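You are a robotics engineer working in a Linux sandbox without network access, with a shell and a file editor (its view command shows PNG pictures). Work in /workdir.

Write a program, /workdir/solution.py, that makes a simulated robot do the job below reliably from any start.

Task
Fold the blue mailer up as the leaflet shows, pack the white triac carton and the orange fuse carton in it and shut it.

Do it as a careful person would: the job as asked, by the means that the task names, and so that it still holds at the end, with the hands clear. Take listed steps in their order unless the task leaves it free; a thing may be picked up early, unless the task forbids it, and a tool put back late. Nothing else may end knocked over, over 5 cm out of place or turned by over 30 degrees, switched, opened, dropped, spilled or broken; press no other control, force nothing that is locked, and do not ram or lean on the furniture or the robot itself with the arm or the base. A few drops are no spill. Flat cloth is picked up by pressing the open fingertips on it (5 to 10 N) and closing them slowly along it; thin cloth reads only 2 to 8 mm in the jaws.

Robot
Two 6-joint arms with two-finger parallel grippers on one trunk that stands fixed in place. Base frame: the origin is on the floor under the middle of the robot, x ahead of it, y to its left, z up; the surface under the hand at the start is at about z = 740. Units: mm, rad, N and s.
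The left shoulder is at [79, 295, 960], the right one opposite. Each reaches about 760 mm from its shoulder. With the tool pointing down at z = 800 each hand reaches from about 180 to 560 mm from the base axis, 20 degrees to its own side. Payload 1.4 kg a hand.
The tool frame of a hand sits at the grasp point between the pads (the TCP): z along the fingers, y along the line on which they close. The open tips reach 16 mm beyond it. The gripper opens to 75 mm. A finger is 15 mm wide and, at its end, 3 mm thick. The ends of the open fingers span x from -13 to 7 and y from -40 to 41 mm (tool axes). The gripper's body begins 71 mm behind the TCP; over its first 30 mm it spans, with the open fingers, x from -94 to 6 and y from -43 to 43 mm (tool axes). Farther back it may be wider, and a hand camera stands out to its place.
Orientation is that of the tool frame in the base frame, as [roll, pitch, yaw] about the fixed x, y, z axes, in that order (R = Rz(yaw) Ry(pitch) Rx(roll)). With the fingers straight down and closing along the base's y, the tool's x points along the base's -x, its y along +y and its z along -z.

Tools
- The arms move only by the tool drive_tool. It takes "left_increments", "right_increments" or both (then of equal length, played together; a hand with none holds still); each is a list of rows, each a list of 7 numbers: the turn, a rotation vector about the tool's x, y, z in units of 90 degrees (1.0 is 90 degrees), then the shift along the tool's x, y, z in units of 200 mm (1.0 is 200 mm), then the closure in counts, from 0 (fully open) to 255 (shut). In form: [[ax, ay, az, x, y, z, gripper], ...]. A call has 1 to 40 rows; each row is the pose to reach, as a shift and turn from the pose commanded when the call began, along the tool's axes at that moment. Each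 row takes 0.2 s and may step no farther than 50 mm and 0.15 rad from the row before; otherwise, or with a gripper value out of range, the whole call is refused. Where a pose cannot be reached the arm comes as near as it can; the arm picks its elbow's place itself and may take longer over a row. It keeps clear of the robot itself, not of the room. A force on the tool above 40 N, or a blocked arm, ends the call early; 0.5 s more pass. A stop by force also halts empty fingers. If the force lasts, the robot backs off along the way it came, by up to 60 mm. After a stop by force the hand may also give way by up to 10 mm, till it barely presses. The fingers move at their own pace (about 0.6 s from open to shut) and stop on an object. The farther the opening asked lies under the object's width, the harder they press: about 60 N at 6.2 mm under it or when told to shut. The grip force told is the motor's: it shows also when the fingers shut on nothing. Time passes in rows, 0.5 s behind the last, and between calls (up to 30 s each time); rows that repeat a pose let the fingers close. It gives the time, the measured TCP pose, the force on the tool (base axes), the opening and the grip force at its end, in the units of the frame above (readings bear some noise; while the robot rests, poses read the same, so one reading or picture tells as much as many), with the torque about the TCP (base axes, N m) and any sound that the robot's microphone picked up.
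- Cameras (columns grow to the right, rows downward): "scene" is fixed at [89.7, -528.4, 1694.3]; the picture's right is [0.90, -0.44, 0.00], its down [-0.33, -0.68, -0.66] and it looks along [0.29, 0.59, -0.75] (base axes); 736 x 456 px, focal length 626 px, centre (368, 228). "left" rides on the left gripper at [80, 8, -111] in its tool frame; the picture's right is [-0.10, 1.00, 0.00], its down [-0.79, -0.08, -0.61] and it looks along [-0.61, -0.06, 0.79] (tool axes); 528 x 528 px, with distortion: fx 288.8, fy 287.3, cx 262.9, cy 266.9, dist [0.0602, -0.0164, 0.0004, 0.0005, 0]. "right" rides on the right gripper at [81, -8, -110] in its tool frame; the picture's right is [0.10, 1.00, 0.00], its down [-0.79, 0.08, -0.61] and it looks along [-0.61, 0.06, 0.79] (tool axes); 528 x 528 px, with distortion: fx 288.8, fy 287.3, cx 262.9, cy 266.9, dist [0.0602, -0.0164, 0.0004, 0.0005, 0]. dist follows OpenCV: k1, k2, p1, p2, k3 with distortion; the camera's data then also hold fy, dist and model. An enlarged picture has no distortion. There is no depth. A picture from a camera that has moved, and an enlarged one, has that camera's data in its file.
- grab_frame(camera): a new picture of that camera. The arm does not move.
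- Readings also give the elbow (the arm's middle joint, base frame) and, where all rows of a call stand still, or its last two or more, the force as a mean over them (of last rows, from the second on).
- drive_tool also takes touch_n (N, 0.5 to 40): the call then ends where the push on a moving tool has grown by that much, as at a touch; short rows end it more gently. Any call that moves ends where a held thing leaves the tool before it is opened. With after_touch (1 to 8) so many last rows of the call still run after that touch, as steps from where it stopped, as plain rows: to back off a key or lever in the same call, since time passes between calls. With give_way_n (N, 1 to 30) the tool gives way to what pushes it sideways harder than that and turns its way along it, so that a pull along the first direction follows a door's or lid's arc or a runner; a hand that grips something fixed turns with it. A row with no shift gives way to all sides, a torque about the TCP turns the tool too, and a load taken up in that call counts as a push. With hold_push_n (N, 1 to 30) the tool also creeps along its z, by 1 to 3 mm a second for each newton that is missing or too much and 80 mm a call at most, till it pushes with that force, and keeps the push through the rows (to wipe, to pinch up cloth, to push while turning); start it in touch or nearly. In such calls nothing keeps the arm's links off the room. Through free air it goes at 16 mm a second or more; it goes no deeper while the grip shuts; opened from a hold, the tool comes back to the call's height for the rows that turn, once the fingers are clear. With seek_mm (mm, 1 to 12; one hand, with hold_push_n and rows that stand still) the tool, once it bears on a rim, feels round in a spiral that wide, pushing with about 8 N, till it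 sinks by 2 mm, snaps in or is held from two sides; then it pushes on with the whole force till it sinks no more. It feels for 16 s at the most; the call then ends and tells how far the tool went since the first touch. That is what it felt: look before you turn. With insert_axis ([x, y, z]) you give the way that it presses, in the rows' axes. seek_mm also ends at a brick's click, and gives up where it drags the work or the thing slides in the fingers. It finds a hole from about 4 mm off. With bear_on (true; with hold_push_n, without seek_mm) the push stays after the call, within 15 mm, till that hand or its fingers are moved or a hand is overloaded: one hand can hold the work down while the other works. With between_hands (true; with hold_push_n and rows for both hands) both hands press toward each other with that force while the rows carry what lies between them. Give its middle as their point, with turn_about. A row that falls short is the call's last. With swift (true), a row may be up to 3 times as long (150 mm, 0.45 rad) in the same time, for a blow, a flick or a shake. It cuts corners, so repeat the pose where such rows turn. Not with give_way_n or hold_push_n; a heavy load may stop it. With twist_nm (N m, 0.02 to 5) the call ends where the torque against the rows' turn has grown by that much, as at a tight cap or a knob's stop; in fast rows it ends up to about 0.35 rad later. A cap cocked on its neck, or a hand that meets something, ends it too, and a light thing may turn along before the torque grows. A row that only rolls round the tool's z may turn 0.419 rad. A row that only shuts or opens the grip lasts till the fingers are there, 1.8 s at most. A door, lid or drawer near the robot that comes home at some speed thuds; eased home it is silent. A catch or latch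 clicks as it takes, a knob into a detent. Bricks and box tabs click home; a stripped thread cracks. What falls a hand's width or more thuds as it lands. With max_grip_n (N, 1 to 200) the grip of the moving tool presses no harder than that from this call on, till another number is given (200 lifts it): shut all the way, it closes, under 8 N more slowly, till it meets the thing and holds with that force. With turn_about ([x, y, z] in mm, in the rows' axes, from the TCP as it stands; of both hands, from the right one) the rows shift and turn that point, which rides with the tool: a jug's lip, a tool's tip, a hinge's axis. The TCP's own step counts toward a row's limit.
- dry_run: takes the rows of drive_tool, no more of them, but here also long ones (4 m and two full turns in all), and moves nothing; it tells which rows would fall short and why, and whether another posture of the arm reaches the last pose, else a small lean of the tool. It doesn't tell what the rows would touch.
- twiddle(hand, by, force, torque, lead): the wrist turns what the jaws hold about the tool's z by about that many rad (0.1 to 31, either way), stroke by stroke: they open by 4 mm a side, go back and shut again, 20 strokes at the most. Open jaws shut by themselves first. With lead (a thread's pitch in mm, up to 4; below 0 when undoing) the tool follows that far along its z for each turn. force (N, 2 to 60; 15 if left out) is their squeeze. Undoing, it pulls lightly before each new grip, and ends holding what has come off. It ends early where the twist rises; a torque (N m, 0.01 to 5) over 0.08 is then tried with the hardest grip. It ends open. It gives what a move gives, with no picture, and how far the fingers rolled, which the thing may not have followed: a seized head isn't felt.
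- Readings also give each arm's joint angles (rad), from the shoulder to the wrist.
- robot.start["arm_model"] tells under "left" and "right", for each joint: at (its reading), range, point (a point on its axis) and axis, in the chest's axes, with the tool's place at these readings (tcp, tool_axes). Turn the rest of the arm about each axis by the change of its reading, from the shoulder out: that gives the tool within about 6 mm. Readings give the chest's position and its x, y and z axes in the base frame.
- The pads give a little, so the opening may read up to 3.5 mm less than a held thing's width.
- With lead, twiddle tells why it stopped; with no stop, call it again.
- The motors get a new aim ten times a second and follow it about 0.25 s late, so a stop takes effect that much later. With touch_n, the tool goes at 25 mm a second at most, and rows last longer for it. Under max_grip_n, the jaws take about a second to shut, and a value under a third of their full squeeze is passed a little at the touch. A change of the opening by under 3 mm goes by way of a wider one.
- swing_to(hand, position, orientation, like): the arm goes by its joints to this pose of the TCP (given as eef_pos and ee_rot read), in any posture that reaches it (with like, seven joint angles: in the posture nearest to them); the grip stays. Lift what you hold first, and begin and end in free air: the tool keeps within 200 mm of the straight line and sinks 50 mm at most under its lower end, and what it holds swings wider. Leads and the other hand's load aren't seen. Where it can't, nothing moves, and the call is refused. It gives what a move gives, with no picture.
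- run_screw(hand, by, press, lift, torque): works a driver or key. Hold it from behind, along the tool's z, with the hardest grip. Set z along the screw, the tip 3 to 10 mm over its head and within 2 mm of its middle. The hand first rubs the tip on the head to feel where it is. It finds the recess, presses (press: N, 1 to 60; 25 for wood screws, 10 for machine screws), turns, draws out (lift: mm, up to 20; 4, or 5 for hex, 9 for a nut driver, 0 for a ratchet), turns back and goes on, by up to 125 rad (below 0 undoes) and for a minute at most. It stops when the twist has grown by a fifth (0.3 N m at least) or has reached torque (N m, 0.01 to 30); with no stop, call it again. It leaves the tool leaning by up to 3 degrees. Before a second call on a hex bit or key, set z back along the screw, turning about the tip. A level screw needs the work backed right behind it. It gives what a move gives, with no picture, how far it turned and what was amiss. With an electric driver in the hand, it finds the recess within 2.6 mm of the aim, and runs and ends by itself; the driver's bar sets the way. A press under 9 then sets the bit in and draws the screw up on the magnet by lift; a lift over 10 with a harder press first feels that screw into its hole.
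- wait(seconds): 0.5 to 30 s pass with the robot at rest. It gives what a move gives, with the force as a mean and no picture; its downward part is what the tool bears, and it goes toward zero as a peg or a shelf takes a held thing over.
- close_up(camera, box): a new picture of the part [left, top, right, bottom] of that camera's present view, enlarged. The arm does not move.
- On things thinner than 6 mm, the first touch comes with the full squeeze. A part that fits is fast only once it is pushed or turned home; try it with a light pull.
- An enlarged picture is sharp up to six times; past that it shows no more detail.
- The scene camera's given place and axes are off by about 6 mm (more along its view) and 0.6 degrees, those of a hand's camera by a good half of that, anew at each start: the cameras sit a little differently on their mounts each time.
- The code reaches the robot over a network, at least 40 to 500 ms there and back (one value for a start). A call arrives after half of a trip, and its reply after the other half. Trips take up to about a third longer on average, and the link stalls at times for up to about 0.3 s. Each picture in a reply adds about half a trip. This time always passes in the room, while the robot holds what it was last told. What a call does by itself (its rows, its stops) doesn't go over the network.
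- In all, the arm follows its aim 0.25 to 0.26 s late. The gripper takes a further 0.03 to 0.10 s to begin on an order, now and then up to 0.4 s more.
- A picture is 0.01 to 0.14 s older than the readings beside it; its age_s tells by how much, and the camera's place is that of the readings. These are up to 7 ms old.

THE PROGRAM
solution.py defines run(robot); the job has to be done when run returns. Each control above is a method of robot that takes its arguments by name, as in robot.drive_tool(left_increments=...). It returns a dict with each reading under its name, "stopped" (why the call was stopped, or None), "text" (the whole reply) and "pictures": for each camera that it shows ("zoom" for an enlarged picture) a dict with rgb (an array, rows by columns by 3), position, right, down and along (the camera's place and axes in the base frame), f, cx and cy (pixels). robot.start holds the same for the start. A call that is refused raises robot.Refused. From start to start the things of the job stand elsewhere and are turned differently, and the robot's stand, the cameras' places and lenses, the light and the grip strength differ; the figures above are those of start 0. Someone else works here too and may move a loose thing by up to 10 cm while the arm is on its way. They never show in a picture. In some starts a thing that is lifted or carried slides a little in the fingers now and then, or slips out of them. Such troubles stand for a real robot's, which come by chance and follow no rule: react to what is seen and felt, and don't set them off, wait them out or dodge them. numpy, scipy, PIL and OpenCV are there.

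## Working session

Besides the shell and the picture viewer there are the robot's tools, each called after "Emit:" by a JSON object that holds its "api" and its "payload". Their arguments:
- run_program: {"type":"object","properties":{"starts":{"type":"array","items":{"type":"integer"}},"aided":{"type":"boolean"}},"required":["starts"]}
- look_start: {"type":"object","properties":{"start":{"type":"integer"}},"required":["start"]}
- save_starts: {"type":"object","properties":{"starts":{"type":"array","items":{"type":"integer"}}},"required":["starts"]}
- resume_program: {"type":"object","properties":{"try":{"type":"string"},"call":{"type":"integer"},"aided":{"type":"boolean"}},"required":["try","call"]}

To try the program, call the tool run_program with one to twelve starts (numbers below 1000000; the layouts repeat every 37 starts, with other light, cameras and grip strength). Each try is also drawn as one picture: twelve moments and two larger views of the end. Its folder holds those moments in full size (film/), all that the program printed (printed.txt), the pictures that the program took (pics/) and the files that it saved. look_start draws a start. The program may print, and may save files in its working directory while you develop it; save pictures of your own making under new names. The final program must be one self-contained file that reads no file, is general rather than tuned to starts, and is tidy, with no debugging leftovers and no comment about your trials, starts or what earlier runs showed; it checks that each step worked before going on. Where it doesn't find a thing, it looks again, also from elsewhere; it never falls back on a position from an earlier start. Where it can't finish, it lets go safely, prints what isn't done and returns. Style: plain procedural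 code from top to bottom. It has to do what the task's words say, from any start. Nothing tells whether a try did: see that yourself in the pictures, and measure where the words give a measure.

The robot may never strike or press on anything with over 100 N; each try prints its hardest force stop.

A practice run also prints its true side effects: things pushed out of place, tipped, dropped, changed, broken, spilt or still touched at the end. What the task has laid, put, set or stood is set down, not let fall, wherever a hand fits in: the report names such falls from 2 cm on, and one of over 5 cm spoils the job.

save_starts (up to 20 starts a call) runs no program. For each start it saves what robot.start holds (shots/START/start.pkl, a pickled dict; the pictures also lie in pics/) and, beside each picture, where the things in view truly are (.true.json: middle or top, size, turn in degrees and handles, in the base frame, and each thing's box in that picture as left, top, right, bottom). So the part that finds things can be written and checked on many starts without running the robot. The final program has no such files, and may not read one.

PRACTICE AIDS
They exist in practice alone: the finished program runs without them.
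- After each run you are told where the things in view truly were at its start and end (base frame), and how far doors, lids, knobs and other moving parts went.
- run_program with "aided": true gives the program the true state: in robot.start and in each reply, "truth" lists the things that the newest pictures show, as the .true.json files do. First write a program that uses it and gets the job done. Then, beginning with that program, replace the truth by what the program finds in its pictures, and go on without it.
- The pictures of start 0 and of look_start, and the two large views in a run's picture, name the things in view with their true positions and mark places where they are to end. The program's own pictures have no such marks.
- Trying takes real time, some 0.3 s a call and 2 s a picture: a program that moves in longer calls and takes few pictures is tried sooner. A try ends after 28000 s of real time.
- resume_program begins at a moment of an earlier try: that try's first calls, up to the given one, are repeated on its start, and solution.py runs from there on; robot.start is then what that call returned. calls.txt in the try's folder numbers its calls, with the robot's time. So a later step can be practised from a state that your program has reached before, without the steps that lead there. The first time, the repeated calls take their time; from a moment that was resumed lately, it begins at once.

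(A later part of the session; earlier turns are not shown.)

```bash
cd /workdir; cat src/a_geo.py src/b_mot.py
```

```text
"""Folds the blue mailer, packs the two cartons in it and shuts it.

The flat blank serves as a target for calibrating both arms. From then on every motion is planned in the mailer's
frame, and the hand cameras measure the mailer's place and fold angles after each step. Units: mm, degrees, N.
"""
import re
from functools import partial
from itertools import chain

import cv2
import numpy as np
from scipy.optimize import least_squares
from scipy.spatial.transform import Rotation as Rot

HANDS = ("left", "right")
OUT = {"left": -1.0, "right": 1.0}  # each hand's side of the mailer
TABLE = 740.0
UP = np.array([0, 0, 1.0])
NO_FORCE = (0, 0, 0)

state = {}


# ------------------------------------------------------------------------------------------------ frames
def sin(deg):
    return np.sin(np.radians(deg))


def cos(deg):
    return np.cos(np.radians(deg))


def unit(v):
    v = np.asarray(v, float)
    return v / np.linalg.norm(v, axis=-1, keepdims=True)


def turn(axis, deg):
    return cv2.Rodrigues(np.asarray(axis, float) * np.radians(deg))[0]


def rx(deg):
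    return turn((1, 0, 0), deg)


def ry(deg):
    return turn((0, 1, 0), deg)


def rz(deg):
    return turn((0, 0, 1), deg)


def rotvec(R):
    return Rot.from_matrix(R).as_rotvec()


def frame(p=(0, 0, 0), R=np.eye(3)):
    T = np.eye(4)
    T[:3, :3], T[:3, 3] = R, p
    return T


def inv(T):
    return frame(-T[:3, :3].T @ T[:3, 3], T[:3, :3].T)


def at(T, points):
    return np.asarray(points, float) @ T[:3, :3].T + T[:3, 3]


def about(point, axis, deg):
    R = turn(axis, deg)
    return frame(np.asarray(point, float) - R @ point, R)


def twist(v):
    """The motion by a shift and a rotation vector (rad)."""
    return frame(v[:3], cv2.Rodrigues(np.asarray(v[3:6], float))[0])


def axes(z, toward_x):
    """The rotation with this z axis and its x axis as near as can be to the given direction."""
    z = unit(z)
    x = unit(np.asarray(toward_x, float) - z * np.dot(toward_x, z))
    return np.array([x, np.cross(z, x), z]).T


def planar(v):
    """The frame of a thing on the table from its x, y and heading."""
    return frame((v[0], v[1], TABLE), rz(v[2]))


def planar_values(T):
    return np.array([T[0, 3], T[1, 3], np.degrees(np.arctan2(T[1, 0], T[0, 0]))])


def along_edges(corners, step, closed=True):
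    """Evenly spread points on a polyline, with the direction of the line at each."""
    corners = np.array(corners, float)
    points, ways = [], []
    for a, b in list(zip(corners, np.roll(corners, -1, 0)))[:None if closed else -1]:
        n = int(np.linalg.norm(b - a) / step + 0.3)
        points += [a + (b - a) * (k + 0.5) / n for k in range(n)]
        ways += [unit(b - a) for _ in range(n)]
    return np.array(points), np.array(ways)


# ------------------------------------------------------------------------------------------------ the arms
# Joints: base yaw, shoulder, elbow, wrist pitch, wrist yaw, roll (rad); all zero with the upper arm upright,
# the forearm level and the fingers straight down.
FOOT = {"left": np.array([60, 300, 960.0]), "right": np.array([60, -300, 960.0])}
JOINT_LOW = np.array([-2.5, -1.53, -1.53, -3.10, -1.53, -2.05])
JOINT_HIGH = np.array([2.5, 2.05, 1.48, -0.036, 1.53, 2.05])
JOINT_POINT = np.array([[0, 0, 0], [20, 0, 0], [20, 0, 264], [265, 0, 324], [265, 0, 250], [265, 0, 250.0]])
JOINT_AXIS = np.array([[0, 0, 1], [0, 1, 0], [0, 1, 0], [0, 1, 0], [1, 0, 0], [0, 0, 1.0]])
DOWN = np.diag([-1.0, 1.0, -1.0])
TOOL_AT_ZERO = frame((221, 0, 83.7), DOWN)
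TIP = np.array([1.5, 0, 16.0])

# A finger's edges, from its tip back. The straight edge (tool x = 7) is on the camera's side.
FINGER_EDGES = ([(7, 0, 16), (7, 0, -63)], [(7, 1.8, 16), (7, 7, -13), (7, 23.3, -52), (7, 23.3, -63)],
                [(-4, 0, 16), (-43, 2, -25), (-72, 2, -45)], [(-4, 1.8, 16), (-12, 7, -13), (-30, 23, -52)])
FINGER = np.vstack([np.vstack([along_edges(edge, 2.5, False)[0], edge]) for edge in FINGER_EDGES])


def other(hand):
    return HANDS[hand == "left"]


def fingers(gap):
    """Points on the edges of either finger, in the tool frame."""
    return [(FINGER + (0, gap / 2, 0)) * (1, s, 1) for s in (-1, 1)]


def link_frames(hand, q):
    frames = [frame(FOOT[hand])]
    for point, axis, angle in zip(JOINT_POINT, JOINT_AXIS, q):
        frames.append(frames[-1] @ about(point, axis, np.degrees(angle)))
    return frames[1:]


def forward(hand, q):
    return link_frames(hand, q)[-1] @ TOOL_AT_ZERO


def joints_for(hand, T):
    """Joint angles for a tool pose, and their least margin to the limits, which is negative out of reach."""
    wrist = at(T, (-44, 0, -166.3)) - FOOT[hand]
    yaw = np.arctan2(wrist[1], wrist[0])
    R = rz(-np.degrees(yaw)) @ T[:3, :3] @ DOWN
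    pitch, lean = np.arctan2(R[0, 2], R[2, 2]), -np.arcsin(np.clip(R[1, 2], -1, 1))
    roll = (ry(np.degrees(pitch)) @ rx(np.degrees(lean))).T @ R
    r, z = np.hypot(wrist[0], wrist[1]) + 74 * np.sin(pitch) - 20, wrist[2] + 74 * np.cos(pitch)
    upper, fore, span = 264, np.hypot(245, 60), np.hypot(r, z)
    bend = np.arccos(np.clip((span ** 2 - upper ** 2 - fore ** 2) / (2 * upper * fore), -1, 1))
    shoulder = np.arctan2(r, z) - np.arctan2(fore * np.sin(bend), upper + fore * np.cos(bend))
    elbow = bend - np.arctan2(245, 60)
    q = np.array([yaw, shoulder, elbow, pitch - shoulder - elbow, lean, np.arctan2(roll[1, 0], roll[0, 0])])
    return q, min(np.min(q - JOINT_LOW), np.min(JOINT_HIGH - q), (upper + fore - 4 - span) / 100)


def levers(hand, q):
    """How the fingertips move with each joint (m/rad)."""
    frames = link_frames(hand, q)
    tip = at(frames[-1] @ TOOL_AT_ZERO, TIP)
    return np.array([np.cross(T[:3, :3] @ axis, tip - at(T, point))
                     for T, point, axis in zip(frames, JOINT_POINT, JOINT_AXIS)]) / 1000


# ------------------------------------------------------------------------------------------------ the mailer
# Mailer frame: origin on the table under the middle of the floor panel, x to the right, y toward the lid.
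CARD = 2.9


def mirrored(half):
    return half + [(-x, y) for x, y in half[::-1]]


def make_panels():
    """name: (parent, point on the hinge, hinge axis, outline), all as the blank lies flat."""
    panels = {
        "floor": (None, None, None, mirrored([(93.3, -56.5), (93.3, 56.5)])),
        "front": ("floor", (0, -56.5), (-1, 0, 0), mirrored(
            [(0, -106.8), (5.5, -108.2), (9.5, -112.2), (11, -117.6), (90.2, -117.6), (90.2, -56.5)])[:-1]),
        "back": ("floor", (0, 56.5), (1, 0, 0), mirrored([(90.2, 56.5), (90.2, 118.4)])),
        "lid": ("back", (0, 118.4), (1, 0, 0), mirrored([(82.3, 118.4), (82.3, 228.4)])),
        "flap": ("lid", (0, 228.4), (1, 0, 0), mirrored(
            [(77.6, 228.4), (77.6, 260), (76.2, 269), (71, 276.3), (63.5, 281.2), (54.5, 283)])),
    }
    ear = [(90, 59.7), (138, 59.7), (142.6, 64.1), (142.6, 99.6), (117.4, 113.6), (90, 116)]
    for side, s in (("left", -1), ("right", 1)):
        for name, parent, hinge, outline in (
            ("front ear", "front", 90, [(x, -y) for x, y in ear[::-1]]),
            ("back ear", "back", 90, ear),
            ("outer", "floor", 93.3, [(93.3, -57.7), (154.6, -57.7), (154.6, 57.7), (93.3, 57.7)]),
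            ("top", side + " outer", 154.2, [(154.6, -53.9), (161.2, -53.7), (161.2, 53.7), (154.6, 53.9)]),
            ("inner", side + " top", 161.2, [(161.2, -53.7), (220.2, -50.7), (220.2, -40.6), (223.4, -38.8),
                                             (223.4, -20.8), (220.2, -19), (220.2, 19), (223.4, 20.8),
                                             (223.4, 38.8), (220.2, 40.6), (220.2, 50.7), (161.2, 53.7)]),
            ("wing", "lid", 81.6, [(82.3, 120.4), (90.5, 122.1), (99.2, 125.8), (108, 132.3), (116.7, 141),
                                   (125.5, 152.5), (134.2, 167), (134.2, 202.7), (82.3, 220.7)]),
        ):
            panels[side + " " + name] = (parent, (s * hinge, 0), (0, -s, 0), [(s * x, y) for x, y in outline[::s]])
    return panels


PANELS = make_panels()
SLOTS = [[(s * 84.7, t * 18), (s * 89.2, t * 18), (s * 89.2, t * 41.7), (s * 84.7, t * 41.7)]
         for s in (-1, 1) for t in (-1, 1)]


def panel_frames(angles):
    """Where each panel is, as the motion from its flat place, for the given fold angles."""
    frames = {"floor": np.eye(4)}
    for name, (parent, point, axis, _) in PANELS.items():
        if parent:
            frames[name] = frames[parent] @ about(np.array([*point, CARD / 2]), axis, angles.get(name, 0.0))
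    return frames


def make_panel_map():
    """The flat blank at 4 pixels a mm; each pixel holds its panel's number, counted from 1."""
    image = np.zeros((2000, 2000), np.uint8)
    shapes = [(k + 1, panel[3]) for k, panel in enumerate(PANELS.values())] + [(0, slot) for slot in SLOTS]
    for number, outline in shapes:
        cv2.fillPoly(image, [np.round((np.array(outline) + (250, 170)) * 4).astype(np.int32)], number)
    return image


PANEL_MAP = make_panel_map()
PANEL_NUMBER = {name: k + 1 for k, name in enumerate(PANELS)}


def panel_at(points):
    """The number of the panel at each point of the flat blank, 0 beside it."""
    pixels = np.clip(np.round((np.asarray(points)[..., :2] + (250, 170)) * 4), 0, 1999).astype(int)
    return PANEL_MAP[pixels[..., 1], pixels[..., 0]]


def make_rims():
    """name: points on the panel's edges, their outward normals, and how wide the flat blank is open beyond each."""
    rims = {}
    for name, panel in PANELS.items():
        outlines = [panel[3]] + (SLOTS if name == "floor" else [])
        points, ways = (np.vstack(part) for part in zip(*(along_edges(outline, 4.5) for outline in outlines)))
        points, normals = np.c_[points, 0 * points[:, 0]], np.c_[ways[:, 1], -ways[:, 0], 0 * ways[:, 0]]
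        normals[panel_at(points + 1.2 * normals) == PANEL_NUMBER[name]] *= -1
        beyond = np.array([panel_at(points + d * normals) == 0 for d in (1.2, 2.5, 3.6)])
        rims[name] = points, normals, np.cumprod(beyond, axis=0).sum(0) * 1.2
    return rims


RIMS = make_rims()
BLANK_POINTS = np.vstack([points[clear > 3] for points, _, clear in RIMS.values()]) + CARD * UP
BLANK_NORMALS = np.vstack([normals[clear > 3] for _, normals, clear in RIMS.values()])


# ------------------------------------------------------------------------------------------------ read and true poses
# An arm's errors: shift and tilt of its foot, six joint offsets, then shift and turn of its camera.
ERROR_MEAN = np.array([0, 0, 0, 0, -0.8, 0, 0, 0, 0, 0, 0, 0, 0, 0, 0, 0, 0.0])
ERROR_SPREAD = np.array([7, 2, 2, 0.4, 0.7, 1.0, 0.6, 0.5, 2, 1.5, 2, 3, 3, 3, 0.35, 0.35, 0.35])
LINK_WEIGHTS = ((1, (20, 0, 132), 15.0), (2, (150, 0, 324), 10.0), (3, (265, 0, 290), 5.0), (5, (265, 0, 190), 9.0))
SAG = np.radians([0, 0.04, 0.04, 0.28, 0.1, 0])  # for each N m, unseen by the motors
SLACK = np.radians([0, 0.02, 0, 0.15, 0.12, 0])
WIND_UP = np.radians([0.13, 0.03, 0.01, 0.02, 0.05, 0.04])  # lag of a link behind its motor
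STICTION = np.radians([0.28, 0.68, 0.52, 0.4, 0.41, 0.4])  # lag of a motor behind its command
STIFFNESS = np.array([80, 80, 80, 11, 11, 11.0])  # N m/rad


def read_pose(hand):
    reply = state["reply"]
    return frame(reply[hand + "_eef_pos"], Rot.from_euler("xyz", reply[hand + "_ee_rot"]).as_matrix())


def read_gap(hand):
    return state["reply"][hand + "_finger_gap"]


def droop(hand, q):
    """How far each joint bends under the arm's weight."""
    frames = link_frames(hand, q)
    torque = np.zeros(6)
    for i in range(1, 5):
        point, axis = at(frames[i], JOINT_POINT[i]), frames[i][:3, :3] @ JOINT_AXIS[i]
        for link, centre, weight in LINK_WEIGHTS:
            if link >= i:
                arm = at(frames[link], centre) - point
                torque[i] += weight * (axis[1] * arm[0] - axis[0] * arm[1]) / 1000
    return SAG * torque + SLACK * np.tanh(torque / 0.1)


def foot_error(hand, error):
    return frame(FOOT[hand] + error[:3], rx(error[3]) @ ry(error[4])) @ frame(-FOOT[hand])


def bent_joints(hand):
    q = joints_for(hand, read_pose(hand))[0]
    return q + droop(hand, q) - WIND_UP * state["way"][hand]


def bent_pose(hand, q, error):
    return foot_error(hand, error) @ forward(hand, q + np.radians(error[5:11]))


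def true_pose(hand):
    return bent_pose(hand, bent_joints(hand), state["error"][hand])


def true_mount(hand, error):
    """The hand camera's pose in the tool frame."""
    return frame(error[11:14]) @ state["mount"][hand] @ twist(np.r_[0, 0, 0, np.radians(error[14:17])])


def motor_joints(hand, T):
    """The joint readings at which the tool truly has the pose T, and their margin to the limits."""
    error = state["error"][hand]
    q, margin = joints_for(hand, inv(foot_error(hand, error)) @ T)
    q = q - np.radians(error[5:11]) - droop(hand, q)
    return q, min(margin, np.min(q - JOINT_LOW), np.min(JOINT_HIGH - q))


def reachable(hand, T, margin=0.03):
    return motor_joints(hand, T)[1] > margin


def within_reach(hand, T):
    """The pose, leaned about the fingertips by as little as it takes for the arm to reach it."""
    for _ in range(15):
        if reachable(hand, T):
            return T
        T = max((about(at(T, TIP), axis, 2) @ T for axis in np.vstack([np.eye(3), -np.eye(3)])),
                key=lambda leaned: motor_joints(hand, leaned)[1])
    raise RuntimeError("the %s hand cannot reach %s" % (hand, np.round(T[:3, 3])))


# ------------------------------------------------------------------------------------------------ moving
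def between(A, B, t):
    """The pose part of the way from A to B, with the fingertips on a straight line."""
    R = A[:3, :3] @ cv2.Rodrigues(t * rotvec(A[:3, :3].T @ B[:3, :3]))[0]
    return frame((1 - t) * at(A, TIP) + t * at(B, TIP) - R @ TIP, R)


def rows_needed(A, B, step, turn_step):
    return int(np.ceil(max(np.linalg.norm(at(B, TIP) - at(A, TIP)) / step,
                           np.linalg.norm(rotvec(A[:3, :3].T @ B[:3, :3])) / turn_step, 0.5)))


def increment(start, T, gap):
    step = inv(start) @ T
    return [*(rotvec(step[:3, :3]) / (np.pi / 2)).tolist(), *(step[:3, 3] / 200).tolist(),
            float(np.clip(255 * (1 - gap / 75), 0, 255))]


def send(commands, **options):
    """Plays a list of (commanded pose, opening) for each hand that moves. Tells whether it got to the end."""
    rows = {hand: [(state["command"][hand], state["gap"][hand])] for hand in commands}
    for k in range(max(len(stops) for stops in commands.values())):
        steps = {hand: (rows[hand][-1][0], *stops[min(k, len(stops) - 1)]) for hand, stops in commands.items()}
        n = max(rows_needed(A, B, 42, 0.14) for A, B, _ in steps.values())
        for hand, (A, B, gap) in steps.items():
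            rows[hand] += [(between(A, B, (i + 1) / n), gap) for i in range(n)]
    total = max(len(stops) for stops in rows.values())
    for first in range(1, total, 40):
        call, before = {}, {hand: read_pose(hand) for hand in HANDS}
        for hand in commands:
            part = rows[hand][first:first + 40]
            call[hand + "_increments"] = [increment(state["command"][hand], T, gap) for T, gap in part]
            state["command"][hand], state["gap"][hand] = part[-1]
        reply = state["reply"] = state["robot"].drive_tool(**call, **options)
        state["clicks"] += reply["text"].count("click")
        short = re.search(r"row (\d+): .*?short by ([\d.]+) mm", reply["text"])
        if reply["stopped"]:
            done = min(first - 1 + int(re.search(r"\d+|$", reply["stopped"])[0] or 1), total - 1)
            rest = {hand: rows[hand][done:] if hand in commands else [(state["command"][hand], state["gap"][hand])]
                    for hand in HANDS}
            state["command"] = {hand: read_pose(hand) if hand in commands else before[hand] for hand in HANDS}
            state["adrift"] = set(HANDS)
            if "left the tool" in reply["stopped"]:
                # Card that shifts between the fingers ends a call and slackens both arms: take up the load and go on.
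                return send({hand: [(between(state["command"][hand], stops[0][0], t), stops[0][1]) for t in (0.3, 0.6)]
                             + stops for hand, stops in rest.items()}, **options)
        elif short:
            for hand in commands:
                (A, _), (B, _) = rows[hand][first - 2 + int(short[1]):][:2]
                step = np.linalg.norm(B[:3, 3] - A[:3, 3]) + 1e-6
                state["command"][hand] = between(B, A, min(float(short[2]) / step, 1))
                state["adrift"].add(hand)
        if reply["stopped"] or short:
            for hand in HANDS if reply["stopped"] else commands:
                state["aim"][hand], state["force"][hand] = true_pose(hand), np.zeros(3)
            return False
    return True


def settle_command(hand):
    """A stop leaves the commanded pose known only roughly; in free air, an absolute move makes it exact again."""
    T = state["command"][hand]
    try:
        state["reply"] = state["robot"].swing_to(
            hand=hand, position=T[:3, 3].tolist(), orientation=Rot.from_matrix(T[:3, :3]).as_euler("xyz").tolist(),
            like=state["reply"][hand + "_joint angles"])
        state["adrift"].discard(hand)
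    except state["robot"].Refused:
        pass


def move(paths, speed=150, dwell=1):
    """Takes the hands through lists of true poses at about `speed` mm/s. A pose may come in a tuple with the force
    (mailer frame) that the fingertips are to exert there, and after that the opening."""
    commands = {}
    for hand, stops in paths.items():
        rows, T, force, gap = [], state["aim"][hand], state["force"][hand], state["gap"][hand]
        for stop in stops:
            goal, push, opening = (*stop, gap)[:3] if isinstance(stop, tuple) else (stop, NO_FORCE, gap)
            goal, push = within_reach(hand, goal), state["mailer"][:3, :3] @ push
            n = max(rows_needed(T, goal, speed * 0.2, min(0.12, speed * 0.002)),
                    int(np.linalg.norm(push - force) / 4), int(abs(opening - gap) / (speed * 0.2)))
            notches = max(1, int(abs(opening - gap) / 4))
            rows += [(between(T, goal, t), force + t * (push - force),
                      gap + round(t * notches) / notches * (opening - gap)) for t in np.arange(1, n + 1) / n]
            T, force, gap = goal, push, opening
        last, way, commands[hand] = motor_joints(hand, state["aim"][hand])[0], state["way"][hand], []
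        for T, force, gap in rows + rows[-1:] * dwell:
            q = motor_joints(hand, T)[0]
            way = np.clip(way + (q - last) / np.radians(0.12), -1, 1)
            lead = way * (STICTION + WIND_UP) + levers(hand, q) @ force / STIFFNESS
            commands[hand].append((forward(hand, q + lead), gap))
            last = q
        state["aim"][hand], state["force"][hand], state["way"][hand] = T, force, way
    return send(commands)


def go(hand, *stops, speed=150, dwell=1, gap=None):
    """Moves one hand; with `gap` its fingers go to that opening as it sets out."""
    if gap is not None:
        state["gap"][hand] = gap
    return move({hand: stops}, speed, dwell)


def travel(hand, T, speed=200, dwell=2, gap=None):
    """Takes the fingertips straight to a pose while the hand turns the way that its joints allow."""
    if hand in state["adrift"]:
        settle_command(hand)
    A = state["aim"][hand]
    first, last = joints_for(hand, A)[0], joints_for(hand, within_reach(hand, T))[0]
    n = rows_needed(A, T, 120, 0.5) + int(abs(last[5] - first[5]))
    stops = []
    for t in np.arange(1, n) / n:
        R = forward(hand, first + t * (last - first))[:3, :3]
        stops.append(frame((1 - t) * at(A, TIP) + t * at(T, TIP) - R @ TIP, R))
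    if not go(hand, *stops, T, speed=speed, dwell=dwell, gap=gap):
        settle_command(hand)
        go(hand, T, speed=speed, dwell=dwell)


def grip(hand, gap, rows=4, **options):
    return send({hand: [(state["command"][hand], gap)] * rows}, **options)


def pose(tip, R, point=TIP):
    """The tool pose with this orientation that puts a point of the tool at `tip`, both in the mailer's frame."""
    return state["mailer"] @ frame(np.asarray(tip, float) - R @ point, R)


def tool(tip, lean=(0, 0), edge=0):
    """A pose whose hand leans toward the mailer's x and y, with its straight edge facing front (0) or right (90)."""
    return pose(tip, axes((*-np.tan(np.radians(lean)), -1), (sin(edge), -cos(edge), 0)))


def shifted(T, v):
    return frame(state["mailer"][:3, :3] @ v) @ T


def above(T, height):
    return frame(height * UP) @ T


def backed_off(T, distance):
    return T @ frame((0, 0, -distance))


def in_mailer(hand):
    return inv(state["mailer"]) @ true_pose(hand)
```

```bash
cd /workdir; cat src/g_fold.py src/f_box.py
```

```text
# ------------------------------------------------------------------------------------------------ finger work
def slanted(inward, edge, roll, tilt, yaw=0):
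    """Fingers down with their straight edge facing `edge`; then the hand rolls that way and tilts away from `inward`."""
    x = np.multiply(edge, cos(yaw)) - np.multiply(inward, sin(yaw))
    return turn(np.cross(-UP, inward), tilt) @ axes(-UP, x) @ ry(-roll)


def fingertip(R, side, gap, x=TIP[0]):
    """The tool point at the tip of the finger that lies on the given side."""
    return np.array([x, np.sign(R[:, 1] @ side) * gap / 2, TIP[2]])


def along_panel(F, toward, side, slant):
    """Fingers on either face of a panel, pointing `toward` but coming in from `side` (axes of the flat blank)."""
    a, b = F[:3, :2] @ toward, F[:3, :2] @ side
    return axes(a * cos(slant) - b * sin(slant), b * cos(slant) + a * sin(slant))


def against(name, angles, spot, lean, edge, force=0, clear=0):
    """The pose and force with which the shut fingers, their tips at a spot of the blank, bear on a panel's outside."""
    F = panel_frames(angles)[name]
    T = tool(at(F, (*spot, 0)), lean, edge)
    points = at(inv(state["mailer"] @ F) @ T, np.vstack(fingers(0)))
    depth = points[panel_at(points) == PANEL_NUMBER[name], 2].max()
    return shifted(T, -F[:3, 2] * (depth + clear)), force * F[:3, 2]


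def crease(angle):
    """The moment (N m) with which a long crease resists being folded for the first time."""
    return np.interp(angle, [0, 24, 32, 55, 180], [0, 0.51, 0.51, 0.146, 0.11])


def pinching(hand):
    return abs(read_gap(hand) - 2.2) < 1.3


def pause(seconds):
    state["reply"] = state["robot"].wait(seconds=seconds)


def press_down(hand, T, force, *way_in):
    go(hand, *way_in, gap=0)
    while not go(hand, (T, (0, 0, -2)), (T, (0, 0, -force)), speed=40) and force > 10:
        force -= 5


def draw_back(hand, *shifts):
    T = state["aim"][hand]
    go(hand, above(T, 2), *(shifted(T, shift) for shift in shifts))


def withdraw(hand):
    """Opens the fingers after a miss and draws them back."""
    go(hand, state["aim"][hand], gap=40, dwell=3)
    go(hand, backed_off(state["aim"][hand], 50))
    return False


def scoop(hand, spot, inward, edge, push):
    """Works one fingertip under the rim of a flat panel: one corner of the tip lifts the rim by friction, and a roll
    of the hand dips the other corner under it. Tells whether the finger stayed on the rim."""
    inward = np.array(inward, float)

    def stop(ahead, height, roll, tilt, force=(0, 0), yaw=8):
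        R = slanted(inward, edge, roll, tilt, yaw)
        return (pose((*spot, height) + ahead * inward, R, fingertip(R, -inward, 60, -4)),
                force[0] * inward + force[1] * UP)

    travel(hand, stop(-20, 60, 27, 15)[0], dwell=0, gap=60)
    for more in (0, 0, 0.5, 1, 1):
        pushing = push + more
        go(hand, stop(-14, 8, -2, 5))
        go(hand, stop(-12, 0, -2, 5, (0, -2)), stop(-5, 0, -2, 5, (1.5, -2)), stop(0, 0, -2, 5, (pushing, -2)), speed=20)
        go(hand, stop(0, 0.5, -2, 5, (pushing, 0)), stop(0, 8, -2, 5, (pushing, 0.5)), speed=12)
        go(hand, stop(0, 8, 30, 13, (pushing, 0.5)), speed=25)
        T = in_mailer(hand)
        if (at(T, fingertip(T[:3, :3], -inward, 60, -4)) - (*spot, 0)) @ inward < 2.8 * pushing:
            go(hand, stop(1, 8, 30, 35, (pushing, 0.5), 0), stop(8, 20, 27, 35, (2, 1), 0), speed=40)
            return True
        go(hand, stop(-20, 25, 15, 10))
    return False


# ------------------------------------------------------------------------------------------------ front and back wall
def hold_blank():
    """Pins the back wall's panel with the left hand. Tells whether the blank still lies where it was laid."""
    T = tool((10, 92, CARD + 1), (-38, 4), -80)
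    travel("left", above(T, 70), dwell=0, gap=0)
    press_down("left", T, 25, above(T, 12))
    pic = view_box("right", 170, -130, 260)
    fit = fit_blank(pic, inv(pic["pose"]) @ state["mailer"])
    if fit and lies_at(planar(planar_values(pic["pose"] @ fit[0]))):
        return True
    draw_back("left", (0, 0, 60))
    rest("left")
    return False


def fold_front():
    """Lifts floor and front wall about the back crease, pinches the wall and folds it up as the floor comes down.
    Then creases it well beyond upright, so that it stays. Leaves the left hand holding the floor."""
    inward, edge, x = (0, 1, 0), (1, 0, 0), 62

    def wall(floor, front):
        return about((0, 56.5, CARD / 2), (1, 0, 0), -floor) @ panel_frames({"front": front})["front"]

    def lifting(floor):
        tilt, depth = np.interp(floor, [35, 55], [35, 28]), np.interp(floor, [42, 56], [17, 28])
        R = slanted(inward, edge, np.interp(floor, [36, 56], [27, 48]), tilt)
        tip = at(wall(floor, 4), (x, -117.6, 0)) + depth * np.array([0, sin(tilt), -cos(tilt)])
        return (pose(tip, R, fingertip(R, (0, -1, 0), 60, -4)),
                np.array([0, sin(floor), cos(floor)]) * crease(floor) / 0.174 + (0, 0.5, 0))

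    def folding(floor, front, down=None):
        down = crease(front) / 0.113 / cos(floor) + 0.5 if down is None else down
        return pose(at(wall(floor, front), (x, -89.6, CARD / 2)), slanted(inward, edge, 48, 90 - floor - front)), -down * UP

    if not scoop("right", (x, -117.6), inward, edge, 5):
        return False
    go("right", *map(lifting, (12, 18, 24, 30, 36, 42, 48, 56)), speed=70)
    go("right", folding(62, 8, 0), speed=40, dwell=4, gap=0)
    if not pinching("right"):
        return withdraw("right")
    go("right", *(folding(70 - a, a) for a in (14, 22, 30, 38, 46)), speed=70)
    draw_back("left", (0, 0, 30))
    go("left", tool((-75, 50, 70), (-35, 5), -85))
    go("right", *(folding(70 - a, a) for a in (54, 62, 70)), folding(0, 80, 2), speed=70)
    T = tool((-66, 30, CARD + 1), (-40, 6), -85)
    press_down("left", T, 25, above(T, 30), above(T, 12))
    peak = aim = 147
    go("right", *(folding(0, a, 0.5) for a in (100, 115, 130)), folding(0, peak, 3), speed=70)
    for down in (5, 7):
        across = in_mailer("right")[:3, 1]
        aim += peak - np.degrees(np.arctan2(abs(across[1]), -abs(across[2])))
        go("right", folding(0, aim, down), speed=40, dwell=5)
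    pause(25)
    go("right", *(folding(0, a, 0.5) for a in (130, 115, 100, 90)), speed=70)
    grip("right", 40)
    T = backed_off(state["aim"]["right"], 50)
    go("right", T, above(T, 40))
    T = tool((-66, 30, CARD + 1), (-40, -20), -84)
    go("left", (state["aim"]["left"], (0, 0, -12)), (T, (0, 0, -12)), (T, (0, 0, -25)), speed=80)
    look("right", {"front": 87, "back": 25, "left front ear": -8, "right front ear": -4})
    if state["angles"]["front"] < 55:
        raise RuntimeError("the front wall does not stay up")
    state["angles"].update(front=86, back=24)
    return True


def fold_back():
    """Raises back wall and lid by the lid's wing, then pinches the wing and creases the wall well beyond upright."""
    def raising(back, lid, gap=50, force=1.3, drop=0):
        F = panel_frames({"back": back, "lid": lid})["lid"]
        dip, slant = np.interp(back, [25, 70], [28, 0]), np.interp(back, [25, 70], [-5, 32])
        z = F[:3, :3] @ (-cos(slant) * cos(dip), -sin(slant) * cos(dip), -sin(dip))
        return pose(at(F, (134.2, 184, -drop)), axes(z, np.cross(F[:3, 2], z)), (-8, -gap / 2, -12)), force * F[:3, 2]

    start = np.clip(state["angles"]["back"], 16, 72)
    T = raising(start, 0, drop=8)[0]
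    travel("right", tool((190, 60, 110), (45, -10), 10), dwell=0, gap=50)
    go("right", shifted(T, (45, 0, 12)))
    go("right", T, speed=80)
    go("right", *(raising(a, 7) for a in np.linspace(start + 5, 72, 6)), speed=70)
    go("right", raising(72, 8, 3), speed=40, dwell=4, gap=0)
    if not pinching("right"):
        withdraw("right")
        look("right", {"back": 40})
        return False
    hold = inv(state["mailer"] @ panel_frames({"back": 72, "lid": 8})["lid"]) @ state["aim"]["right"]

    def creasing(back, lid=None, down=None):
        angles = {"back": back, "right wing": np.interp(back, [105, 140], [0, -13]),
                  "lid": np.interp(back, [90, 120, 140, 150], [8, 4, -2, -8]) if lid is None else lid}
        down = np.interp(back, [75, 110, 140, 150], [2.5, 3, 4.5, 7]) if down is None else down
        return state["mailer"] @ panel_frames(angles)["right wing"] @ hold, -down * UP

    def pressing(back, force=0, clear=0):
        return against("back", {"back": back}, (-20, 107), (-20, 22), -85, 0, clear)[0], -force * np.array([0, sin(25), cos(25)])

    go("right", creasing(72), speed=70)
    T, aside = state["aim"]["left"], tool((-200, 0, 120), (-30, 0), -75)
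    go("left", above(T, 3), backed_off(above(T, 10), 90), aside)
    go("right", *map(creasing, (84, 92, 100, 110, 120, 130, 140, 150)), speed=90)
    go("left", pressing(138, clear=45), pressing(138, clear=12))
    go("left", pressing(138, 3), pressing(145, 12), speed=40)
    pause(25)
    go("left", pressing(138), pressing(138, clear=45), aside, speed=120)
    go("right", *(creasing(a, 0, 2) for a in (138, 130, 120, 110, 100, 94)), creasing(91, 0, 0), speed=90)
    grip("right", 40)
    go("right", backed_off(state["aim"]["right"], 60))
    look("right", {"back": 87})
    return state["angles"]["back"] > 82


# ------------------------------------------------------------------------------------------------ ears and side walls
def hold_floor(hand):
    s = OUT[hand]
    T = tool((62 * s, 22, CARD + 1), (40 * s, -18), 84 * s)
    travel(hand, shifted(T, (90 * s, -28, 90)), dwell=0, gap=0)
    press_down(hand, T, 25, shifted(T, (35 * s, -14, 45)), backed_off(T, 12))


def leave_floor(hand):
    draw_back(hand, (35 * OUT[hand], -14, 45), (100 * OUT[hand], -28, 90))


def fold_ear(hand, wall):
    """Pushes an ear round from outside, well beyond square."""
    s, name, back = OUT[hand], "%s %s ear" % (hand, wall), wall == "back"

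    def stop(angle, force=0, clear=0):
        def by(*ends):
            return np.interp(angle, [100, 142], ends)

        return against(name, {wall: 88, name: angle}, (130 * s, 78.5 if back else -78.5),
                       (s * by(38, 44), -(by(22, 36) if back else by(21, 19))), -s * by(62, 65 if back else 52), force, clear)

    T = stop(-18, clear=10)[0]
    travel(hand, shifted(T, (50 * s, 0, 25)), dwell=0, gap=0)
    go(hand, T)
    go(hand, *(stop(a, np.interp(a, [-5, 15, 30, 50, 70], [1, 2.5, 3, 2, 1.5]))
               for a in (-5, 15, 30, 50, 70, 90, 110, 125, 138, 148)), speed=80, dwell=15)
    go(hand, *map(stop, (125, 110, 95, 80)), stop(80, clear=12), speed=120)
    go(hand, shifted(state["aim"][hand], (35 * s, 0, 45)))


def square_walls():
    """Nudges front and back wall upright, which sets their ears flat on the floor."""
    def front(angle, force=0, clear=0):
        return against("front", {"front": angle}, (70, -103), (38, -22), -62, force, clear)

    def back(angle, force=0, clear=0):
        return against("right wing", {"back": angle}, (118, 180), (50, -2), 0, force, clear)

    T = front(76, clear=8)[0]
    go("right", shifted(T, (20, 0, 40)), T)
    go("right", front(97, 0.7), speed=60, dwell=3)
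    go("right", front(86, clear=12), shifted(T, (70, 0, 40)))
    T = back(76, clear=10)[0]
    go("right", tool((180, 20, 120), (50, 0)), shifted(T, (50, 0, 10)), T)
    go("right", back(96, 0.3), speed=70, dwell=3)
    go("right", back(85, clear=10), shifted(T, (60, 0, 10)), tool((200, 0, 110), (30, -10)))


def fold_ears(hand):
    for wall in ("back", "front"):
        if state["angles"]["%s %s ear" % (hand, wall)] < 65:
            fold_ear(hand, wall)
    if hand == "right":
        square_walls()
    state["angles"].update({hand + " front ear": 85, hand + " back ear": 85})
    pic = look(hand, {"back": 88})
    ears = {"%s %s ear" % (hand, wall): ear_angle(pic, hand, wall) for wall in ("back", "front")}
    state["angles"].update(ears, back=state["angles"]["back"] + state["angles"]["lid"] - 2, lid=2)
    return min(ears.values()) >= 65 and (hand == "left" or state["angles"]["back"] > 83)


def astride(hand, tilt=0, roll=33):
    """The orientation with a finger on either side of the hand's side wall."""
    return slanted((-OUT[hand], 0, 0), (0, -1, 0), roll, tilt)


def fold_side(hand):
    """Raises a side wall, rolls its top and inner wall over the ears, and wipes the tabs down into their slots.
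    Ends astride the finished wall."""
    s = OUT[hand]
    outward = np.array([s, 0, 0])

    def inner_wall(outer, top, inner):
        return panel_frames({hand + " outer": outer, hand + " top": top, hand + " inner": inner})[hand + " inner"]

    def raising(outer, bend, tilt, force, gap):
        F, R, dip = inner_wall(outer, bend, bend), astride(hand, tilt, 30), max(outer + 2 * bend, 90 - tilt)
        tip = at(F, (220.2 * s, 0, 0)) - 17 * (cos(dip) * outward + sin(dip) * UP)
        return pose(tip, R, fingertip(R, outward, gap)), force * F[:3, 2], gap

    def inner_finger(x, z, gap, tilt, force=(0, 0)):
        R = astride(hand, tilt)
        return pose((x * s, 0, z), R, fingertip(R, -outward, gap)), force[0] * outward + force[1] * UP, gap

    def rolling(outer, top, inner, tilt, force, gap=66):
        F = inner_wall(outer, top, inner)
        x, _, z = at(F, (206.2 * s, 0, -1.8))
        return inner_finger(x * s, z, gap, tilt, (force * F[0, 2] * s, force * F[2, 2]))

    if not scoop(hand, (220.2 * s, 0), -outward, (0, -1, 0), 3.5):
        return False
    go(hand, raising(12, 5, 35, 1.5, 60), raising(22, 9, 35, 2.5, 60), raising(32, 9, 35, 2.5, 50),
       raising(45, 5, 32, 1.2, 40), raising(60, 4, 22, 1, 30), raising(75, 4, 12, 1, 30), raising(88, 4, 8, 1.5, 30), speed=70)
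    go(hand, inner_finger(100, 105, 24, 15), inner_finger(125, 92, 24, 25), inner_finger(150, 72, 24, 35))
    T = backed_off(state["aim"][hand], 45)
    go(hand, T, shifted(T, 50 * outward), inner_finger(200, 72, 30, 35))
    go(hand, rolling(45, 2, 2, 45, 0.5, 30), rolling(60, 4, 4, 40, 1, 40), rolling(75, 4, 4, 32, 1, 55),
       rolling(88, 4, 4, 25, 1.5), speed=90)
    go(hand, rolling(90, 12, 10, 15, 3), rolling(90, 24, 18, 15, 5.5), speed=50)
    go(hand, rolling(90, 36, 18, 10, 5), rolling(90, 50, 10, 5, 3), rolling(90, 64, 8, 0, 2.5),
       rolling(90, 80, 8, -4, 2.5), speed=50)
    for x, z, gap, tilt, force in ((43, 52, 62, -3, (1, -4)), (46, 40, 54, 0, (0, -3)), (58, 30, 40, 0, (0, -1.5)),
                                   (70, 26, 28, 0, (0, -1)), (80, 26, 16, 0, (0, -1))):
        go(hand, inner_finger(x, z, gap, tilt, force), speed=40)
    return lock_side(hand)


def on_side(hand, roll=22, force=0):
    return pose((90 * OUT[hand], -14, 34), astride(hand, 0, roll), (-3, 0, 8)), -force * UP


def lock_side(hand):
    """Squeezes a side wall shut and works the fingers down it, till both tabs have clicked into their slots."""
    wanted, stop = state["clicks"] + 2, partial(on_side, hand)
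    for squeeze in (7, 7, 5, 12, 7, 5, 18):
        go(hand, stop(), speed=50)
        grip(hand, 0, 5, max_grip_n=30)
        for _ in range(3):
            grip(hand, 13, 2)
            grip(hand, 0, 7, max_grip_n=squeeze)
            if state["reply"][hand + "_finger_force"] < squeeze + 8:
                break
        for stops in ([stop(22, 12)], [stop(22, 18)], [stop(13, 22), stop(27, 22), stop(18, 25)]):
            if state["clicks"] < wanted:
                go(hand, *stops, speed=50)
        go(hand, above(stop()[0], -8), speed=60)
        grip(hand, 15, 2, max_grip_n=200)
        if state["clicks"] >= wanted:
            return True
    return False


def hold_side(hand):
    go(hand, on_side(hand), speed=60)
    grip(hand, 0, 4)
    go(hand, on_side(hand, force=20), speed=60)


def leave_side(hand):
    T = state["aim"][hand]
    go(hand, T, speed=60)
    grip(hand, 26, 3)
    T = shifted(T, (0, -10, TABLE + 95 - T[2, 3]))
    go(hand, T, shifted(T, (100 * OUT[hand], 0, 15)))


def fold_box():
    persist("the flat mailer does not stay in its place", lambda: lay_out() and hold_blank())
    save("laid")
    fold_walls()


def fold_walls():
    persist("the front wall could not be lifted", fold_front)
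    save("front")
    persist("the back wall does not stay up", fold_back)
    save("walls")
    hold_floor("left")
    for hand in ("right", "left"):
        persist("the %s ears do not stay folded" % hand, fold_ears, hand)
        save("ears" + hand)
        if not fold_side(hand):
            raise RuntimeError("the %s side wall is not locked" % hand)
        state["angles"].update({hand + " outer": 90, hand + " top": 85, hand + " inner": 95})
        if hand == "right":
            hold_side("right")
            leave_floor("left")
            look("left")
            save("side")
    for hand in HANDS:
        leave_side(hand)
    for hand in HANDS:
        look(hand, {hand + " outer": 90})
        if state["angles"][hand + " outer"] < 75:
            raise RuntimeError("the %s side wall does not stay up" % hand)


# ------------------------------------------------------------------------------------------------ seeing the box
def dense_outline(corners):
    """A panel's outline with its corners and a point about every 5 mm."""
    corners = np.c_[corners, np.zeros(len(corners))]
    return np.vstack([np.linspace(a, b, int(np.linalg.norm(b - a) / 5) + 1, endpoint=False)
                      for a, b in zip(corners, np.roll(corners, -1, 0))])


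OUTLINES = {name: dense_outline(panel[3]) for name, panel in PANELS.items()}
CREASES = list(PANELS)[1:]


def outlines_in(pic, shape):
    """Pixels on the outline of each panel's near face. A shape is the mailer's x, y, heading and fold angles."""
    seen, points = inv(pic["pose"]) @ planar(shape), []
    for name, F in panel_frames(dict(zip(CREASES, shape[3:]))).items():
        F = seen @ F
        points.append(at(F, OUTLINES[name] + CARD * UP * (F[:3, 2] @ F[:3, 3] < 0)))
    return np.split(project(pic, np.vstack(points)), np.cumsum([len(p) for p in points[:-1]]))


def closed(mask):
    return cv2.morphologyEx(np.uint8(mask), cv2.MORPH_CLOSE, np.ones((7, 7), np.uint8))


def silhouette(pic, outlines):
    mask = np.zeros(pic["rgb"].shape[:2], np.uint8)
    for outline in outlines:
        cv2.fillPoly(mask, [np.int32(np.clip(outline, -3000, 3000) * 8)], 1, shift=3)
    return closed(mask)


def distances(mask):
    return cv2.distanceTransform(np.uint8(mask == 0), cv2.DIST_L2, 5)


def card_in(pic):
    """Which pixels show blue card, and which show something else than card or a hand."""
    hidden, seen = np.uint8(np.isnan(pic["image"][..., 0])), inv(pic["pose"]) @ pic["other hand"]
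    for finger in fingers(pic["other gap"]):
        points = at(seen, np.vstack([finger, HAND_CORNERS[:4]]))
        if points[:, 2].min() > 20:
            cv2.fillConvexPoly(hidden, cv2.convexHull(np.int32(project(pic, points))), 1)
    card = closed(cv2.medianBlur(np.uint8(blueness(pic["image"]) > 0.2), 3)) > 0
    return card & (hidden == 0), ~card & (hidden == 0)


def fit_shape(pic, expected, leeway):
    """The shape near the expected one whose outline fits the picture, and the share of that outline which does."""
    card, plain = card_in(pic)
    vote = np.float32(plain) - np.float32(card)
    outside = cv2.GaussianBlur(distances(card) - distances(plain) + 0.5 * -vote - 0.4, (0, 0), 0.7)
    known = distances(~card & ~plain) * np.pad(np.ones(np.subtract(card.shape, 6), np.float32), 3)

    def cost(shape):
        return np.sum(vote * silhouette(pic, outlines_in(pic, shape))) + 12 * np.sum(((shape - expected) / leeway) ** 2)

    shape, loose = expected, np.flatnonzero(leeway > 4)
    for step in (4, 2, 1, 2, 1, 0.5, 0.25):
        for k in loose:
            tries = [shape + step * n * min(leeway[k], 12) * np.eye(len(shape))[k] for n in (0, -1, 1, -2, 2)]
            shape = min(tries, key=cost)
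    for scale in (5, 3, 1.5, 1):
        outlines = outlines_in(pic, shape)
        pixels = np.vstack(outlines)[None]
        rim = (sample(distances(silhouette(pic, outlines) == 0), pixels)[0] < 1.6) & (sample(known, pixels)[0] > 3)
        if rim.sum() < 60:
            return expected, 0.0

        def misses(v):
            across = np.nan_to_num(sample(outside, np.vstack(outlines_in(pic, v))[None, rim])[0]) / scale
            return np.r_[np.sign(across) * np.sqrt(np.log1p(across ** 2)), (v - expected) / leeway]

        fit = least_squares(misses, shape, jac=lambda v: np.transpose(
            [(misses(v + d) - misses(v - d)) / 0.5 for d in 0.25 * np.eye(len(v))]), max_nfev=5)
        shape = fit.x
    return shape, np.mean(np.abs(fit.fun[:rim.sum()]) < 1.27)


def measure(pic, folded):
    """Updates the mailer's place and fold angles from a picture; `folded` gives the angles that the panels just
    worked on should have. Tells whether the mailer was seen."""
    angles = {**state["angles"], **folded}
    expected = np.r_[planar_values(state["mailer"]), [angles.get(name, 0.0) for name in CREASES]]
    shape, agreement = fit_shape(pic, expected, np.r_[20, 20, 6, [15 if name in folded else 2 for name in CREASES]])
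    if agreement > 0.6:
        state["mailer"], state["angles"] = planar(shape), dict(zip(CREASES, shape[3:]))
    return agreement > 0.6


def ear_angle(pic, hand, wall):
    """The angle at which an ear's brown top edge shows best against the blue around it."""
    name = "%s %s ear" % (hand, wall)
    edge = along_edges([(104, 114.8, 0), (117.4, 113.6, 0), (142.6, 99.6, 0)], 3, False)[0]
    edge = edge * (OUT[hand], 1 if wall == "back" else -1, 0)

    def contrast(angle):
        F = state["mailer"] @ panel_frames({**state["angles"], name: angle})[name]
        blue = np.nan_to_num(blueness(colours_at(pic, at(F, edge[:, None] + np.arange(-6, 10)[:, None] * UP))))
        return np.mean(np.minimum(blue[:, 0], blue[:, -1]) - blue[:, 3:-3].min(1))

    return max(range(-15, 125, 5), key=contrast)


def stand_by(hand):
    """Takes a hand to where it waits, up and out beside the box."""
    travel(hand, tool((220 * OUT[hand], -20, 130), (25 * OUT[hand], -15), 20 * OUT[hand]), dwell=0)


def view_box(hand, out, ahead, height):
    """A picture of the box from this place on the hand's side of it."""
    s, M = OUT[hand], state["mailer"]
    rise(hand)
    travel(hand, viewing(at(M, (out * s, ahead, height)), at(M, (35 * s, 10, 35)), M[:3, :3] @ (s, -0.8, 0)), gap=75)
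    return shoot(hand)


def look(hand, folded=()):
    """Measures the mailer, from one place after another till it is seen. Gives the picture."""
    for eye in ((200, -160, 250), (240, -100, 300), (170, -170, 340)):
        pic = view_box(hand, *eye)
        if measure(pic, dict(folded)):
            stand_by(hand)
            return pic
    raise RuntimeError("the mailer was lost from sight")


def persist(complaint, step, *arguments):
    """Repeats a step till it tells that it has worked."""
    if not any(step(*arguments) for _ in range(4)):
        raise RuntimeError(complaint)
```

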